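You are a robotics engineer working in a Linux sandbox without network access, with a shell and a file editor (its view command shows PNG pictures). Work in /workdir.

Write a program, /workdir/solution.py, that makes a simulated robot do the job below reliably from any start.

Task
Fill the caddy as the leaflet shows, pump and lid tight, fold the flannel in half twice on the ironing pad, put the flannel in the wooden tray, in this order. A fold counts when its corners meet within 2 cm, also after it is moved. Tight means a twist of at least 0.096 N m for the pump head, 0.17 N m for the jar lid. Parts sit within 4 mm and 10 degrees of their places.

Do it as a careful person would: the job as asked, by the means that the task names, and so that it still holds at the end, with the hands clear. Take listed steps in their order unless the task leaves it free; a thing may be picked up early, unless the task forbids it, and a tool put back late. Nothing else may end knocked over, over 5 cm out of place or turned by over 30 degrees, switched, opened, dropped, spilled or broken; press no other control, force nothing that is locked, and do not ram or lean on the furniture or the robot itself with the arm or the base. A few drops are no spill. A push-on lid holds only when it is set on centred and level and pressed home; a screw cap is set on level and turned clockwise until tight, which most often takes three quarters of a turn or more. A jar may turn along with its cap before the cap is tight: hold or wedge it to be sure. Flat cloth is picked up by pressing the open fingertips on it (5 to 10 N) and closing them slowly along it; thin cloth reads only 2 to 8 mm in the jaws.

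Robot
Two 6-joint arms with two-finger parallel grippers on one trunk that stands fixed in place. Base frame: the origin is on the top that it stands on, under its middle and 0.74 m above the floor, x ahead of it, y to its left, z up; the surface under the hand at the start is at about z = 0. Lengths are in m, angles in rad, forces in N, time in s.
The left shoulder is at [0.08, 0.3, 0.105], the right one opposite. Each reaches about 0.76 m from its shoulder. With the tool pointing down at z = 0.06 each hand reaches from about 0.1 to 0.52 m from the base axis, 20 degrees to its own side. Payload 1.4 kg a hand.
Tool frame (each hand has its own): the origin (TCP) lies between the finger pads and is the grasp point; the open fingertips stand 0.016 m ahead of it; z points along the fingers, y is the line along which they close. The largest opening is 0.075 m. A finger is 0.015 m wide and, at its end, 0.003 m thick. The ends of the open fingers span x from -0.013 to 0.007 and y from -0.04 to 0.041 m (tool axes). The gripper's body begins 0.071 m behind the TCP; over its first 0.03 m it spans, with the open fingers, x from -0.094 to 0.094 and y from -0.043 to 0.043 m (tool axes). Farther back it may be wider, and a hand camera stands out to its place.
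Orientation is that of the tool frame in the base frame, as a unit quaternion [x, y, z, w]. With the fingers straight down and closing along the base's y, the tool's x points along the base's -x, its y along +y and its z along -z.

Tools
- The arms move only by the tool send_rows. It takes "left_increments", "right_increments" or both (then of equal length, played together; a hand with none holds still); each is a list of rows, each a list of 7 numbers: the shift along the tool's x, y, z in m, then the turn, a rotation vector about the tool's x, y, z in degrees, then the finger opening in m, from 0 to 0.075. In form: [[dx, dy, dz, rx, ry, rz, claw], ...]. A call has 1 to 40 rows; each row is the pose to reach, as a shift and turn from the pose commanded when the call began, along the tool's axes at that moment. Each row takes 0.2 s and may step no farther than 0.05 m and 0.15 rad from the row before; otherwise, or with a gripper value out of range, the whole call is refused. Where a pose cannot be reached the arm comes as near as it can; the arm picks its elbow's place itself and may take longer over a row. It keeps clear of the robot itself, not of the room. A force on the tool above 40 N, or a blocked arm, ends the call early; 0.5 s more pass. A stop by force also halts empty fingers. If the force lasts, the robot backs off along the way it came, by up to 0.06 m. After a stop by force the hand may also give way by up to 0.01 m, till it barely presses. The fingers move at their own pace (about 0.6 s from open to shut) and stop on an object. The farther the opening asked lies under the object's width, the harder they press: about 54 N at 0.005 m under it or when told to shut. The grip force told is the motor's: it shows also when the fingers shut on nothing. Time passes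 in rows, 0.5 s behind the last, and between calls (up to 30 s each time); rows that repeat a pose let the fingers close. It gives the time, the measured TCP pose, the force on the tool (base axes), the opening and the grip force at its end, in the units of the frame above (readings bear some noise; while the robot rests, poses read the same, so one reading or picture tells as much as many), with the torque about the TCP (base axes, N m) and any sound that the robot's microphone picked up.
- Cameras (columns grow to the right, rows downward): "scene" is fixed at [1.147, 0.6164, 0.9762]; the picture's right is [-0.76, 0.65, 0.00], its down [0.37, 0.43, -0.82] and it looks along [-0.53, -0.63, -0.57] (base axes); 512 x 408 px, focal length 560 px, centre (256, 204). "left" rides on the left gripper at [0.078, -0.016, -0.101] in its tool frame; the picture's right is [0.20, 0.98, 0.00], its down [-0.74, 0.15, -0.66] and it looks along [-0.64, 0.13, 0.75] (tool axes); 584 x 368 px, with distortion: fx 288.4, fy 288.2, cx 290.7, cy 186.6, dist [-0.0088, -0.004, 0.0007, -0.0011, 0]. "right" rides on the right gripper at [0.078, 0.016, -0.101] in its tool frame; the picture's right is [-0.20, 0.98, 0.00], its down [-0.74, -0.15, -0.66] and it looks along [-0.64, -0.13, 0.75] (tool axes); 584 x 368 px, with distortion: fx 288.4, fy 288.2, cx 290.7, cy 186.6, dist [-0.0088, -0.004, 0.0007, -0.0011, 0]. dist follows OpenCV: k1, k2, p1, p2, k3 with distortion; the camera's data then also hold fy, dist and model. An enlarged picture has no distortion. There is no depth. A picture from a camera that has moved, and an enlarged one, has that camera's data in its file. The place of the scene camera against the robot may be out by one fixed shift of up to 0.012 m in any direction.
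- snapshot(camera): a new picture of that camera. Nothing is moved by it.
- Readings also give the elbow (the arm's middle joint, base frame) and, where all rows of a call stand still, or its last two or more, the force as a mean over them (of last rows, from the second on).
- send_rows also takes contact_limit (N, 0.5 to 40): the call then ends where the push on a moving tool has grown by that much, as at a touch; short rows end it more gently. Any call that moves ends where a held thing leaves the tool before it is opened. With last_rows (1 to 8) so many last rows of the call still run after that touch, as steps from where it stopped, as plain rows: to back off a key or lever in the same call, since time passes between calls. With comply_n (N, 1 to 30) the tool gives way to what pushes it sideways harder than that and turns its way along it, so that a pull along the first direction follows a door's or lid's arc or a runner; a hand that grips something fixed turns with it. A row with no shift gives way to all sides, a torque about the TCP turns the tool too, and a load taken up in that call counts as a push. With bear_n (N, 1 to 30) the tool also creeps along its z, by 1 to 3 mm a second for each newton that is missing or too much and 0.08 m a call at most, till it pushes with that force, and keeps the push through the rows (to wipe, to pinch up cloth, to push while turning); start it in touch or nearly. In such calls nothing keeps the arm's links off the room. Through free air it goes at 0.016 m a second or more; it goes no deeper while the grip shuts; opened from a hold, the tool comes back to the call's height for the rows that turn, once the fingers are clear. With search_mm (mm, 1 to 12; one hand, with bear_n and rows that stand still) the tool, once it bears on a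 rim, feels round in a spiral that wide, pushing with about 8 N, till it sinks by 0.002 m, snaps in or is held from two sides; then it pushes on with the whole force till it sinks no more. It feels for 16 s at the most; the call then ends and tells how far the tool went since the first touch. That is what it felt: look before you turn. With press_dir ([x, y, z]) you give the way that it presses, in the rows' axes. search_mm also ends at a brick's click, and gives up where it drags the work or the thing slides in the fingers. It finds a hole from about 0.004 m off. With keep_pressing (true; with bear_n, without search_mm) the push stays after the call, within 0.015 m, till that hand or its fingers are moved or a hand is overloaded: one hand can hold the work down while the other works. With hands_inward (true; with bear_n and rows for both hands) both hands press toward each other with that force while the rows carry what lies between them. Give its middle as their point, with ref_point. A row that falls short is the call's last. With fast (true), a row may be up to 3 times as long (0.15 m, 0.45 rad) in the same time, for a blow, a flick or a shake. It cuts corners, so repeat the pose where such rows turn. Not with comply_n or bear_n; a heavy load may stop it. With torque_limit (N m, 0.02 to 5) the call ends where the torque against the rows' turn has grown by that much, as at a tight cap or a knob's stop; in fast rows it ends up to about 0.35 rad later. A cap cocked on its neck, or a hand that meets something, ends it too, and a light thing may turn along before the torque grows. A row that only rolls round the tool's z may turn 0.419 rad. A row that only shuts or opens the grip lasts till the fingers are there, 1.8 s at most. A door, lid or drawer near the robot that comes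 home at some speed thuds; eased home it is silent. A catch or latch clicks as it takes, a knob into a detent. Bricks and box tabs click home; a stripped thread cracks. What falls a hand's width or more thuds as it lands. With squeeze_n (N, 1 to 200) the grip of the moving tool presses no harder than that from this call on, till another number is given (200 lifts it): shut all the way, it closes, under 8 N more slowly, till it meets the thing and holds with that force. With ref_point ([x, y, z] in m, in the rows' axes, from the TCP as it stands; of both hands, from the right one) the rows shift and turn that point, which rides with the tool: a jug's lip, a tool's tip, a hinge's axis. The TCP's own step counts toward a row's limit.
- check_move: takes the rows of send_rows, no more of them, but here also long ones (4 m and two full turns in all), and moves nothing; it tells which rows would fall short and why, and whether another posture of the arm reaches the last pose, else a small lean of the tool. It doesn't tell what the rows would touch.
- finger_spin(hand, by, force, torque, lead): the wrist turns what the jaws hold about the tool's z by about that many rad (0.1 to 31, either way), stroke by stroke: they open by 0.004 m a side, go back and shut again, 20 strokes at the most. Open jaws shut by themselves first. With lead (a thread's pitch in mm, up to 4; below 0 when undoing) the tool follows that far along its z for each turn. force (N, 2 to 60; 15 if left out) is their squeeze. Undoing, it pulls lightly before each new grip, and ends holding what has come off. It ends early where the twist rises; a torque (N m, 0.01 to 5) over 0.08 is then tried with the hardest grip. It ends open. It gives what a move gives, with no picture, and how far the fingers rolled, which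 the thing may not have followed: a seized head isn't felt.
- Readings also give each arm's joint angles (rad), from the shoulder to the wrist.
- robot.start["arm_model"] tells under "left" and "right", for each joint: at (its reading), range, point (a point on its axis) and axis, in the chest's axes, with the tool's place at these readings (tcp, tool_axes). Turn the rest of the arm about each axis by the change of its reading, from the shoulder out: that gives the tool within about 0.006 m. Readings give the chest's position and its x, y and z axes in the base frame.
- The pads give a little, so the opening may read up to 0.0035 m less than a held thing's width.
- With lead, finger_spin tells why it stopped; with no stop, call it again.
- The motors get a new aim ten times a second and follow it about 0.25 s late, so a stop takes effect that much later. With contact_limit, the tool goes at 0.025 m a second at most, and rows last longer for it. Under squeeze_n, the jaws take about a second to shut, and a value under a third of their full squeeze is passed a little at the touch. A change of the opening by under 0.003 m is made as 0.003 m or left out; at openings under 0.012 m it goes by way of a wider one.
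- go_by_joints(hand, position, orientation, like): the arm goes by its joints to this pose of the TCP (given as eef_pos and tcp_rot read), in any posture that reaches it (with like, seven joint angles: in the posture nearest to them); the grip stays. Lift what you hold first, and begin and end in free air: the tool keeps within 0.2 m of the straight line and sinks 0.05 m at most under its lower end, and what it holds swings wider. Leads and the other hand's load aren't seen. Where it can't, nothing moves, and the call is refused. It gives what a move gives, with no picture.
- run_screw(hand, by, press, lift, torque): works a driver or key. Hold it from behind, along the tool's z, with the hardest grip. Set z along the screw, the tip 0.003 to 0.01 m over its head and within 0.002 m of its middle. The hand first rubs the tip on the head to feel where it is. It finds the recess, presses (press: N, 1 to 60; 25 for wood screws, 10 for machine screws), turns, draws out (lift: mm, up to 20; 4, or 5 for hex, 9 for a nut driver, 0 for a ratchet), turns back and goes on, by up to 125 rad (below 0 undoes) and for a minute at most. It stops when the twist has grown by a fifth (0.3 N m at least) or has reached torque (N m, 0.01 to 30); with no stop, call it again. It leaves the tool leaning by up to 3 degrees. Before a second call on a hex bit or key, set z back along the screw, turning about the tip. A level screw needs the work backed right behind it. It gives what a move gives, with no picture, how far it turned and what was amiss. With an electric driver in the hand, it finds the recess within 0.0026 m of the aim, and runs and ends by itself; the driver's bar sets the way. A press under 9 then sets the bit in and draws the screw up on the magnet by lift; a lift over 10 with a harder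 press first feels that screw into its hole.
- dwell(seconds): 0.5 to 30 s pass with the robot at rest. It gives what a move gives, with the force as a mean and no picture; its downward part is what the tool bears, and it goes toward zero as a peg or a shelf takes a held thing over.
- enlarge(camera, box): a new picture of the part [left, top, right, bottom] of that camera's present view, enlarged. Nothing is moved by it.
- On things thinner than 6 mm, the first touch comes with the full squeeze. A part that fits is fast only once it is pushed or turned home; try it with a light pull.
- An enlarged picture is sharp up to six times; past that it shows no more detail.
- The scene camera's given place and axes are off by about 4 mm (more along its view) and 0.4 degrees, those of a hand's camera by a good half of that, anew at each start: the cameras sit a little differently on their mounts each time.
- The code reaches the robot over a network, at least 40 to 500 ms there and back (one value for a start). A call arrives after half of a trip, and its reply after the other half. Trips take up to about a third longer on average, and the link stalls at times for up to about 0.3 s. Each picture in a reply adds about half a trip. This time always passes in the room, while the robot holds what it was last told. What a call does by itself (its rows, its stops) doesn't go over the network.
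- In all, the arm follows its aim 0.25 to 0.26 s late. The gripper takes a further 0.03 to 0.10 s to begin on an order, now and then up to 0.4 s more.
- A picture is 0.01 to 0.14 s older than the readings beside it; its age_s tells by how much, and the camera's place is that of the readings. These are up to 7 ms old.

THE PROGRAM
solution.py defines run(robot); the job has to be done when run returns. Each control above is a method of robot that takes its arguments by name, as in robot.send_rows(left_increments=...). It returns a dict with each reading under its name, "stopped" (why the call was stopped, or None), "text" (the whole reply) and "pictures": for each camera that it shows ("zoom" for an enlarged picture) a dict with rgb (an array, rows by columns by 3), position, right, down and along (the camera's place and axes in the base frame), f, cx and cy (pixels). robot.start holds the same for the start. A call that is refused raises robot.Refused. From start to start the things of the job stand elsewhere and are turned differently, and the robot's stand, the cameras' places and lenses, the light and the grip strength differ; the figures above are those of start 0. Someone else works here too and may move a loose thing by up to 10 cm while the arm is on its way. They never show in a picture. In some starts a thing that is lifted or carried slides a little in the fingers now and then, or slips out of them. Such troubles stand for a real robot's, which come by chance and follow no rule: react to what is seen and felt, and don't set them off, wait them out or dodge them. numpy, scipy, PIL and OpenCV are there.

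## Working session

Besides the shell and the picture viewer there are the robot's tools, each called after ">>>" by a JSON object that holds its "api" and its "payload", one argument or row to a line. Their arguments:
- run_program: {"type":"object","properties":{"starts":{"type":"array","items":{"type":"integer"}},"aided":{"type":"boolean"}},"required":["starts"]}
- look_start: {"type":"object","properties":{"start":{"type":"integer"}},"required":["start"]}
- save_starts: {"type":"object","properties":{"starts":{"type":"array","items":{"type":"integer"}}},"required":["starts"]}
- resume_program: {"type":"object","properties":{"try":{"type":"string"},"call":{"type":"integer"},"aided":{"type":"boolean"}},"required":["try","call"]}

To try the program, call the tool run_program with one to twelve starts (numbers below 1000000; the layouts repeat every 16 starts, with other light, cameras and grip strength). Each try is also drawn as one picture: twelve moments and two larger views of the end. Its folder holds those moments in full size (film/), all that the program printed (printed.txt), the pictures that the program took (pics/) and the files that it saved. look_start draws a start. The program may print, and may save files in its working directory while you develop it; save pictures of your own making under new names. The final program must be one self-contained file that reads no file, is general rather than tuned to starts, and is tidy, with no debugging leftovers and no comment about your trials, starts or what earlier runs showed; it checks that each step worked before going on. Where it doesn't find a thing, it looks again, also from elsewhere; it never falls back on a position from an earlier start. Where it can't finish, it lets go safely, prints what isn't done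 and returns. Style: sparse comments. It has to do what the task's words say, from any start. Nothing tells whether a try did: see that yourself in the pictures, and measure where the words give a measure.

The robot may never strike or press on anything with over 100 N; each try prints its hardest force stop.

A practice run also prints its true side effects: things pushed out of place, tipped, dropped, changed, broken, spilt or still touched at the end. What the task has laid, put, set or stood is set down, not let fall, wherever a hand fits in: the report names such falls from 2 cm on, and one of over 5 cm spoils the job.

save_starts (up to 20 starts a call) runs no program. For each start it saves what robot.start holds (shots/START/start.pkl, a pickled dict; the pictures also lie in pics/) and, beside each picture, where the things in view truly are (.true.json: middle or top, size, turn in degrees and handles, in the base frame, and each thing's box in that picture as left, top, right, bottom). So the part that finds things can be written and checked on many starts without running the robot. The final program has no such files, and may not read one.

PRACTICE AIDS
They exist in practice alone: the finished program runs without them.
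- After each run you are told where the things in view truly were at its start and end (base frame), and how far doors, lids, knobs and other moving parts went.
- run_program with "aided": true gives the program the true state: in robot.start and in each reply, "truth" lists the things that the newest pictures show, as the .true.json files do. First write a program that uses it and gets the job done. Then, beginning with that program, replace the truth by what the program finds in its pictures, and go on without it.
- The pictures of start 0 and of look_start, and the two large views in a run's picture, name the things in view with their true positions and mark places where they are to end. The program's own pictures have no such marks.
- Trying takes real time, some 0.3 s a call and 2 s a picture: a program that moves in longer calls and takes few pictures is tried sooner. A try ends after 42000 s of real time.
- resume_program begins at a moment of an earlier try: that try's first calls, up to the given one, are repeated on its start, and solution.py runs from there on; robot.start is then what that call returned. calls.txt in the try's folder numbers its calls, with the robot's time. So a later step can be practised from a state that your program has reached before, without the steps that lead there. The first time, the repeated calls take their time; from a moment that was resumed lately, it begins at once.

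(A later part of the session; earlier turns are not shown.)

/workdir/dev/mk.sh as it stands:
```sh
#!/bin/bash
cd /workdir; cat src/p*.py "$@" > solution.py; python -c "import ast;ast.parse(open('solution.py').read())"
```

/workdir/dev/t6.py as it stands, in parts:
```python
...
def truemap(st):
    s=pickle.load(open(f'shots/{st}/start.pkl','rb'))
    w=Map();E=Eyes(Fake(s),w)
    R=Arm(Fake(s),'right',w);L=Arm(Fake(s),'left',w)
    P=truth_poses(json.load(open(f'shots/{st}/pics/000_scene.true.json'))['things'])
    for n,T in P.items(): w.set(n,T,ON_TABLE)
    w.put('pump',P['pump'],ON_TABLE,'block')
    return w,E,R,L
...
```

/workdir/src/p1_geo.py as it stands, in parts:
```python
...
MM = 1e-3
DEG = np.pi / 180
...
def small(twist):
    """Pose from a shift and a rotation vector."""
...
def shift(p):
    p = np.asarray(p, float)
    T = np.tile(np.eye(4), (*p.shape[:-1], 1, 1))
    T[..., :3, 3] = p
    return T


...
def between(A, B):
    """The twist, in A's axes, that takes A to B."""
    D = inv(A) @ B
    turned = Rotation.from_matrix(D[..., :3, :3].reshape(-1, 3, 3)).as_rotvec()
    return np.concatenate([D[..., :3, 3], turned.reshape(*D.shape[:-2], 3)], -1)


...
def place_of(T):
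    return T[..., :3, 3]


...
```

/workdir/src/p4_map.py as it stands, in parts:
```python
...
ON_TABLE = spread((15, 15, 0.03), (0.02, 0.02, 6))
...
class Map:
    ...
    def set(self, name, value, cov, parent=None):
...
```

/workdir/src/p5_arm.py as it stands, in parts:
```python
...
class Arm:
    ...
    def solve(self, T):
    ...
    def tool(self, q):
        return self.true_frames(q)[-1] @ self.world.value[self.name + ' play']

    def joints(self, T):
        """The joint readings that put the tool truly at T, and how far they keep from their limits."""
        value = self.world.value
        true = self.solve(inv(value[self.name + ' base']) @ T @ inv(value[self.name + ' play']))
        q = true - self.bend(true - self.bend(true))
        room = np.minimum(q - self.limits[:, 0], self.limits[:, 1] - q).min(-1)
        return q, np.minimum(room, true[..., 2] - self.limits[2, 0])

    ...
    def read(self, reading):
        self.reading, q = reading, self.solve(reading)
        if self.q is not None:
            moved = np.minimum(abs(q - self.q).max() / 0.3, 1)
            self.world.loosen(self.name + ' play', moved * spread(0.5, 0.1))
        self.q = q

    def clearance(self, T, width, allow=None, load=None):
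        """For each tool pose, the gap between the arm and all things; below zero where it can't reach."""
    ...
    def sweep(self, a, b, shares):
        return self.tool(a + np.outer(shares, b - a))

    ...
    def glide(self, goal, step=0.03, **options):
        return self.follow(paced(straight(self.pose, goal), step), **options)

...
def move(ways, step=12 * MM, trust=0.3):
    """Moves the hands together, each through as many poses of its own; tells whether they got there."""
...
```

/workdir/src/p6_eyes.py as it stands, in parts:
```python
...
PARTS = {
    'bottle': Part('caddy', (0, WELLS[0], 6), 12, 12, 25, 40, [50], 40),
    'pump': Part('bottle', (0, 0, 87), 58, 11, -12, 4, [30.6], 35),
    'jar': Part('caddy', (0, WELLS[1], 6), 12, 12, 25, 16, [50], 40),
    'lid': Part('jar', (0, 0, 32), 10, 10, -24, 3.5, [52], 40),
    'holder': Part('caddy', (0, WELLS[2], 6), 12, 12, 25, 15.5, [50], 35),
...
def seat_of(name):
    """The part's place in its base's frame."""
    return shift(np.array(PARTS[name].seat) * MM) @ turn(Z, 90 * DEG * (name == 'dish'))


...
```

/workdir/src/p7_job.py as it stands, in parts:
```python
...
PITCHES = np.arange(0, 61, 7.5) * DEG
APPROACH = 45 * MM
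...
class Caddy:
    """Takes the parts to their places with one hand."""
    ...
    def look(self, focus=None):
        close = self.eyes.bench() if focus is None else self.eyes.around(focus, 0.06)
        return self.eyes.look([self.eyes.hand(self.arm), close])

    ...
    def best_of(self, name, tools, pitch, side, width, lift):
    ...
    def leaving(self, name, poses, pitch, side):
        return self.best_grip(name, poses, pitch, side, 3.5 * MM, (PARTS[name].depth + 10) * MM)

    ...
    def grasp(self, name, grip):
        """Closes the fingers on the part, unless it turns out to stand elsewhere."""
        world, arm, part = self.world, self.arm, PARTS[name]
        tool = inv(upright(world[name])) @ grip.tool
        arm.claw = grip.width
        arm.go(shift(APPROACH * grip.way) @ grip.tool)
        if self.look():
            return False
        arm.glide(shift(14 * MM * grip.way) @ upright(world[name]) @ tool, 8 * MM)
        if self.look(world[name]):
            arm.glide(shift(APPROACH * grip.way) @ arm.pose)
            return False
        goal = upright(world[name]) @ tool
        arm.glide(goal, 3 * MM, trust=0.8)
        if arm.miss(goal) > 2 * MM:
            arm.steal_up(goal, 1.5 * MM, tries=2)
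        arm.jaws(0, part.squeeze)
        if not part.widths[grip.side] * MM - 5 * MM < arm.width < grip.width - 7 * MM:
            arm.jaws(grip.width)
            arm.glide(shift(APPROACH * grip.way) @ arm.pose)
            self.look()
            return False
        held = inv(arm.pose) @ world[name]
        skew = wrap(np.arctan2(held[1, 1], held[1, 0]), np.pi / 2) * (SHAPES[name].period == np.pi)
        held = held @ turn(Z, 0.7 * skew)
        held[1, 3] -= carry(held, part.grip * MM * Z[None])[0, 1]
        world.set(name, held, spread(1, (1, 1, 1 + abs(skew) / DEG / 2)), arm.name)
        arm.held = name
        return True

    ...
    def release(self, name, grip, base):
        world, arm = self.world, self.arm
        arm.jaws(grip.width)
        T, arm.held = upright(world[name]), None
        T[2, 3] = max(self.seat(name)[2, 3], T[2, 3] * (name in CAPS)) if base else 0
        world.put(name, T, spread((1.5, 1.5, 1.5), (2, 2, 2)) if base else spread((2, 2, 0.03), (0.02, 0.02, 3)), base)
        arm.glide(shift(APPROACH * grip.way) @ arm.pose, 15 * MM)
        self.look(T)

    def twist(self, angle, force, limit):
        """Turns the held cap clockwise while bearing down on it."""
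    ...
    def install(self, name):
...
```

```bash
cd /workdir; cat > dev/sim2.py <<'E'
"kinematic dry run of the caddy"
exec(open('/workdir/dev/sim.py').read().split("class NoOutline")[0])
class Dry2:
    def __init__(s,w): s.w=w;s.n=0;s.low=(1,1)
    def send_rows(s,**k):
        r=dict(stopped=None,text='',right_torque=[0,0,0],right_wrist_force=[0,0,0]);a=s.w.arms['right']
        rows=np.array(k['right_increments'],float);json.dumps(k);P=small(rows[:,:6]*([1]*3+[DEG]*3));D=between(np.vstack([np.eye(4)[None],P[:-1]]),P)
        assert len(rows)<=40 and norm(D[:,:3],axis=1).max()<.05 and norm(D[:,3:],axis=1).max()<.15,(len(rows),norm(D[:,:3],axis=1).max(),norm(D[:,3:],axis=1).max())
        Ts=s.cmd@P;T=s.cmd=Ts[-1];wd=rows[-1,6] or s.wd;s.n+=len(rows)*.2+.7
        tt=a.tool(a.solve(Ts));room=a.joints(tt)[1].min();gap=a.clearance(tt,wd,{s.where:1,PARTS[s.where].base:.004}).min()
        s.low=np.minimum(s.low,(room,gap))
        r.update({'right_gripper_width':wd,'right_tcp_rot':Rotation.from_matrix(T[:3,:3]).as_quat(),'right_eef_pos':T[:3,3]})
        return r
def screw(self,name,angle,grip):
    out=[]
    for k in range(5):
        out.append('%.0f(p%.0f)'%(self.twist(angle,5,.3)/DEG,grip.pitch/DEG));self.release(name,grip,PARTS[name].base)
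        if k<4: angle,grip=self.sweep(name,PITCHES[1:6]);assert self.grasp(name,grip)
    print(out,end='')
if not hasattr(Caddy,'screw'): Caddy.screw=screw
_grasp=Caddy.grasp
def grasp(self,name,grip): rb.wd=PARTS[name].widths[grip.side]*MM-MM;return _grasp(self,name,grip)
Caddy.grasp=grasp
for st in eval(sys.argv[1]+','):
    w,E,R,L=truemap(st);rb=Dry2(w);rb.cmd=R.command;R.robot=rb;t0=time.time();C=Caddy(w,E,R);C.look=lambda *a:[]
    print(st,end=' ')
    for n,p in PARTS.items():
        if n not in w.things: print(n,'missing',end=' ');w.set(n,seat_of(n),ON_TABLE,p.base);continue
        rb.where=n;rb.low=(1,1)
        try: C.install(n);print(' %s %.2f/%.0f'%(n,rb.low[0],rb.low[1]*1000),end='')
        except Trouble as e: print(' TROUBLE',e,end='');break
    print('  sim %.0f s, cpu %.0f'%(rb.n,time.time()-t0),flush=True)
E
cat dev/lib.py | head; (python dev/sim2.py 0,1,2,3,4,5,6,7 > dev/o1.txt 2>&1 &) ; python dev/sim2.py 8,9,10,11,12,13,14,15 > dev/o2.txt 2>&1; sleep 5; cat dev/o1.txt dev/o2.txt
```

```text
import glob,pickle,json,time,sys,os
exec(''.join(open(f).read() for f in sorted(glob.glob('/workdir/src/p*.py'))))
exec(open('/workdir/dev/devutil.py').read())
0  bottle 0.20/22 TROUBLE the right hand finds no clear way  sim 124 s, cpu 7
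1  bottle 0.21/21 TROUBLE the right hand finds no clear way  sim 83 s, cpu 4
2  bottle 0.21/22 TROUBLE the right hand finds no clear way  sim 108 s, cpu 5
3  bottle 0.21/22 TROUBLE the right hand finds no clear way  sim 85 s, cpu 4
4  bottle 0.21/22 TROUBLE the right hand finds no clear way  sim 84 s, cpu 4
5  bottle 0.19/22 TROUBLE the right hand finds no clear way  sim 126 s, cpu 7
6  bottle 0.19/22 TROUBLE the right hand finds no clear way  sim 81 s, cpu 4
7  bottle 0.20/22 TROUBLE the right hand finds no clear way  sim 109 s, cpu 4
8  bottle 0.20/21['140(p38)', '65(p38)', '145(p30)', '145(p38)', '70(p38)'] pump -0.19/-221 TROUBLE the right hand finds no clear way  sim 153 s, cpu 9
9  bottle 0.22/22 TROUBLE the right hand finds no clear way  sim 85 s, cpu 3
10  bottle 0.21/22 TROUBLE the right hand finds no clear way  sim 84 s, cpu 3
11  bottle 0.20/22 TROUBLE the right hand finds no clear way  sim 84 s, cpu 3
12  bottle 0.26/22 TROUBLE the right hand finds no clear way  sim 83 s, cpu 4
13  bottle 0.19/22 TROUBLE the right hand finds no clear way  sim 108 s, cpu 6
14  bottle 0.08/20 TROUBLE the right hand finds no clear way  sim 83 s, cpu 3
15  bottle 0.21/9 TROUBLE the right hand finds no clear way  sim 83 s, cpu 3
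```

```bash
cd /workdir; cat > dev/t9.py <<'E'
src=open('/workdir/dev/sim2.py').read().replace("except Trouble as e: print(' TROUBLE',e,end='');break","except Trouble as e: import traceback;traceback.print_exc();print(R.q/DEG,R.joints(R.pose)[1],R.clearance(R.pose,R.width));break").replace("s.low=np.minimum(s.low,(room,gap))","s.low=np.minimum(s.low,(room,gap));print(len(rows),list(k)[1:],'%.2f %.0f'%(room,gap*1000),place_of(T)) if s.where=='pump' else 0")
exec(src)
E
python dev/t9.py 1 2>&1 | tail -50 | cut -c1-150
```

```text
Traceback (most recent call last):
  File "<string>", line 30, in <module>
  File "<string>", line 1516, in install
  File "<string>", line 18, in screw
  File "<string>", line 22, in grasp
  File "<string>", line 1365, in grasp
  File "<string>", line 975, in go
  File "<string>", line 949, in route
Trouble: the right hand finds no clear way
1  bottle 0.21/2119 [] 0.46 13 [ 0.2917 -0.6974  0.1188]
6 [] 0.51 18 [ 0.2912 -0.6977  0.0878]
7 [] 0.62 4 [ 0.291  -0.6979  0.0738]
2 ['squeeze_n'] 0.67 4 [ 0.291  -0.6979  0.0738]
6 [] 0.44 10 [ 0.2919 -0.6972  0.1318]
7 [] 0.04 22 [ 0.1784 -0.764   0.1899]
5 [] 0.05 22 [ 0.1782 -0.7641  0.1789]
1 [] 0.15 22 [ 0.1781 -0.7641  0.1758]
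7 [] 0.19 18 [ 0.1814 -0.7619  0.1374]
8 [] 0.47 14 [ 0.1813 -0.7619  0.1324]
12 [] 0.43 6 [ 0.1771 -0.7648  0.1227]
2 [] 0.44 7 [ 0.177  -0.7649  0.1192]
2 [] 0.46 7 [ 0.177  -0.7649  0.1157]
2 [] 0.47 7 [ 0.1769 -0.7649  0.1132]
28 ['bear_n', 'press_dir', 'torque_limit'] 0.19 7 [ 0.1874 -0.7634  0.1132]
9 ['bear_n', 'press_dir'] 0.19 7 [ 0.1874 -0.7634  0.1132]
2 [] 0.19 21 [ 0.1874 -0.7634  0.1132]
5 [] -0.20 -225 [ 0.1879 -0.7623  0.158 ]
11 [] -0.14 -170 [ 0.183  -0.7608  0.1599]
6 [] 0.78 22 [ 0.1825 -0.7611  0.1289]
7 [] 0.90 22 [ 0.1822 -0.7613  0.1149]
2 ['squeeze_n'] 0.95 7 [ 0.1822 -0.7613  0.1149]
19 ['bear_n', 'press_dir', 'torque_limit'] 0.17 7 [ 0.1887 -0.763   0.1149]
9 ['bear_n', 'press_dir'] 0.17 7 [ 0.1887 -0.763   0.1149]
2 [] 0.17 22 [ 0.1887 -0.763   0.1149]
6 [] -0.18 -215 [ 0.1894 -0.7625  0.1601]
[-66.211   54.2758   4.3339 112.3554  37.7255  75.7738] -0.18499141779343842 -0.21499141779343842
  sim 83 s, cpu 3
```

```bash
cd /workdir; cat > dev/ed.py <<'E'
def sub(f,a,b):
    f='/workdir/src/'+f if not f.startswith('/') and not f.startswith('dev') else f
    s=open(f).read();assert s.count(a)==1,(f,a,s.count(a));open(f,'w').write(s.replace(a,b))
def between(f,a,b,new):
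    f='/workdir/src/'+f if not f.startswith('dev') else f
    s=open(f).read();assert s.count(a)==1,(a,s.count(a));i=s.index(a);j=s.index(b,i+1) if b else len(s);open(f,'w').write(s[:i]+new+s[j:])
E
python - <<'E'
exec(open('dev/ed.py').read())
sub('p7_job.py','''        arm.glide(shift(APPROACH * grip.way) @ arm.pose, 15 * MM)
        self.look(T)
''','''        self.withdraw(name)
        self.look(T)

    def withdraw(self, name):
        T = self.arm.pose
        way = self.best_of(name, T[None], 0, 0, self.arm.width, 0).way
        move({self.arm: [shift(APPROACH * (-T[:3, 2] if way is None else way)) @ T]}, 10 * MM)
''')
s=open('src/p7_job.py').read()
s=s.replace("arm.glide(shift(APPROACH * grip.way) @ arm.pose)","self.withdraw(name)").replace("(PARTS[name].depth + 10) * MM","(PARTS[name].depth + 22) * MM")
open('src/p7_job.py','w').write(s)
E
(python dev/sim2.py 0,1,2,3,4,5,6,7 > dev/o1.txt 2>&1 &) ; python dev/sim2.py 8,9,10,11,12,13,14,15 > dev/o2.txt 2>&1; sleep 15; cat dev/o1.txt dev/o2.txt
```

```text
0  bottle 0.20/22['130(p30)', '55(p38)', '145(p30)', '20(p22)', '145(p30)'] pump 0.03/4 jar 0.21/5['105(p38)', '105(p38)', '105(p38)', '105(p38)', '105(p38)'] lid 0.21/3 holder 0.14/5 dish 0.30/3 rest 0.38/3 tealight 0.23/2 soap 0.38/4 shade 0.30/11  sim 473 s, cpu 10
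1  bottle 0.21/21['105(p30)', '60(p38)', '135(p38)', '30(p38)', '135(p38)'] pump 0.03/4 jar 0.10/4['90(p30)', '120(p38)', '120(p38)', '120(p38)', '120(p38)'] lid 0.15/3 holder 0.12/5 dish 0.22/3 rest 0.44/3 tealight 0.26/2 soap 0.31/4 shade 0.29/11  sim 480 s, cpu 11
2  bottle 0.21/22['130(p30)', '50(p38)', '145(p30)', '145(p38)', '70(p38)'] pump 0.03/4 jar 0.23/5['120(p38)', '120(p38)', '120(p38)', '120(p38)', '120(p38)'] lid 0.21/3 holder 0.22/5 dish -0.01/-44 rest 0.35/3 tealight 0.17/2 soap 0.31/4 shade 0.24/11  sim 493 s, cpu 10
3  bottle 0.21/22['140(p45)', '70(p38)', '145(p30)', '20(p22)', '145(p30)'] pump 0.03/4 jar 0.21/5['120(p38)', '120(p38)', '120(p38)', '120(p38)', '120(p38)'] lid 0.22/3 holder 0.22/5 dish 0.07/3 rest 0.37/3 tealight 0.19/2 soap 0.12/4 shade 0.25/11  sim 485 s, cpu 11
4  bottle 0.21/22['135(p38)', '65(p38)', '145(p30)', '145(p38)', '70(p38)'] pump 0.03/4 jar 0.23/5['120(p38)', '120(p38)', '120(p38)', '120(p38)', '120(p38)'] lid 0.21/3 holder 0.22/5 dish 0.08/1 rest 0.38/3 tealight 0.23/2 soap 0.29/4 shade 0.33/11  sim 493 s, cpu 13
5  bottle 0.19/22['130(p30)', '55(p38)', '145(p30)', '20(p22)', '145(p30)'] pump 0.03/4 jar 0.21/5['90(p30)', '120(p38)', '120(p38)', '120(p38)', '120(p38)'] lid 0.19/3 holder 0.22/5 dish 0.22/3 rest 0.38/3 tealight 0.17/2 soap 0.31/4 shade 0.31/11  sim 465 s, cpu 8
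6  bottle 0.19/22['130(p30)', '50(p38)', '145(p30)', '15(p22)', '145(p30)'] pump 0.03/4 jar 0.21/5['90(p30)', '100(p38)', '100(p38)', '100(p38)', '100(p38)'] lid 0.19/3 holder 0.22/5 dish 0.06/3 rest 0.43/3 tealight 0.37/2 soap 0.31/4 shade 0.27/11  sim 481 s, cpu 10
7  bottle 0.20/22['135(p38)', '65(p38)', '145(p30)', '145(p38)', '70(p38)'] pump 0.03/4 jar 0.23/5['40(p22)', '120(p38)', '120(p38)', '120(p38)', '120(p38)'] lid 0.20/3 holder 0.22/5 dish 0.02/-30 rest 0.47/3 tealight 0.18/2 soap 0.17/4 shade 0.26/11  sim 483 s, cpu 10
8  bottle 0.20/21['145(p52)', '80(p38)', '145(p30)', '145(p38)', '70(p38)'] pump 0.03/4 jar 0.23/5['135(p45)', '120(p38)', '120(p38)', '120(p38)', '120(p38)'] lid 0.10/3 holder 0.22/5 dish 0.19/3 rest 0.33/3 tealight 0.28/2 soap 0.32/4 shade 0.28/11  sim 469 s, cpu 9
9  bottle 0.22/22['130(p45)', '70(p38)', '135(p38)', '30(p38)', '135(p38)'] pump 0.03/4 jar 0.27/5['120(p38)', '120(p38)', '120(p38)', '120(p38)', '120(p38)'] lid 0.24/3 holder 0.22/5 dish 0.06/3 rest 0.38/3 tealight 0.20/2 soap 0.29/4 shade 0.30/11  sim 461 s, cpu 8
10  bottle 0.21/22['120(p38)', '65(p38)', '135(p38)', '25(p38)', '135(p38)'] pump 0.03/4 jar 0.10/4['120(p38)', '120(p38)', '120(p38)', '120(p38)', '120(p38)'] lid 0.15/3 holder 0.19/5 dish 0.13/3 rest 0.38/3 tealight 0.29/2 soap 0.22/4 shade 0.30/11  sim 481 s, cpu 11
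11  bottle 0.20/22['130(p30)', '55(p38)', '145(p30)', '20(p22)', '145(p30)'] pump 0.03/4 jar 0.21/5['90(p30)', '110(p38)', '110(p38)', '110(p38)', '110(p38)'] lid 0.22/3 holder 0.22/5 dish 0.03/3 rest 0.35/3 tealight 0.17/2 soap 0.22/4 shade 0.25/11  sim 485 s, cpu 10
12  bottle 0.26/22['105(p30)', '60(p38)', '135(p38)', '30(p38)', '135(p38)'] pump 0.03/4 jar 0.10/4['120(p38)', '120(p38)', '120(p38)', '120(p38)', '120(p38)'] lid 0.15/3 holder 0.22/5 TROUBLE the right hand finds no clear way  sim 342 s, cpu 11
13  bottle 0.19/22['130(p30)', '50(p38)', '145(p30)', '15(p22)', '145(p30)'] pump 0.03/4 jar 0.21/5['90(p30)', '115(p38)', '115(p38)', '115(p38)', '115(p38)'] lid 0.22/3 holder 0.22/5 dish 0.19/3 rest 0.47/3 tealight 0.29/2 soap 0.45/4 shade 0.29/11  sim 475 s, cpu 11
14  bottle 0.08/20['130(p30)', '50(p38)', '145(p30)', '145(p38)', '70(p38)'] pump 0.03/4 jar 0.23/5['90(p30)', '120(p38)', '120(p38)', '120(p38)', '120(p38)'] lid 0.21/3 holder 0.21/5 dish 0.20/3 rest 0.37/3 tealight 0.18/2 soap 0.26/4 shade 0.17/11  sim 485 s, cpu 11
15  bottle 0.21/9Traceback (most recent call last):
  File "/workdir/dev/sim2.py", line 30, in <module>
    try: C.install(n);print(' %s %.2f/%.0f'%(n,rb.low[0],rb.low[1]*1000),end='')
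         ~~~~~~~~~^^^
  File "<string>", line 1521, in install
  File "/workdir/dev/sim2.py", line 18, in screw
    if k<4: angle,grip=self.sweep(name,PITCHES[1:6]);assert self.grasp(name,grip)
                                                            ~~~~~~~~~~^^^^^^^^^^^
  File "/workdir/dev/sim2.py", line 22, in grasp
    def grasp(self,name,grip): rb.wd=PARTS[name].widths[grip.side]*MM-MM;return _grasp(self,name,grip)
                                                        ^^^^^^^^^
AttributeError: 'NoneType' object has no attribute 'side'
```

```bash
cd /workdir; dev/mk.sh dev/devutil.py dev/shim.py dev/xe.py dev/xg.py
```

```text
(no output)
```

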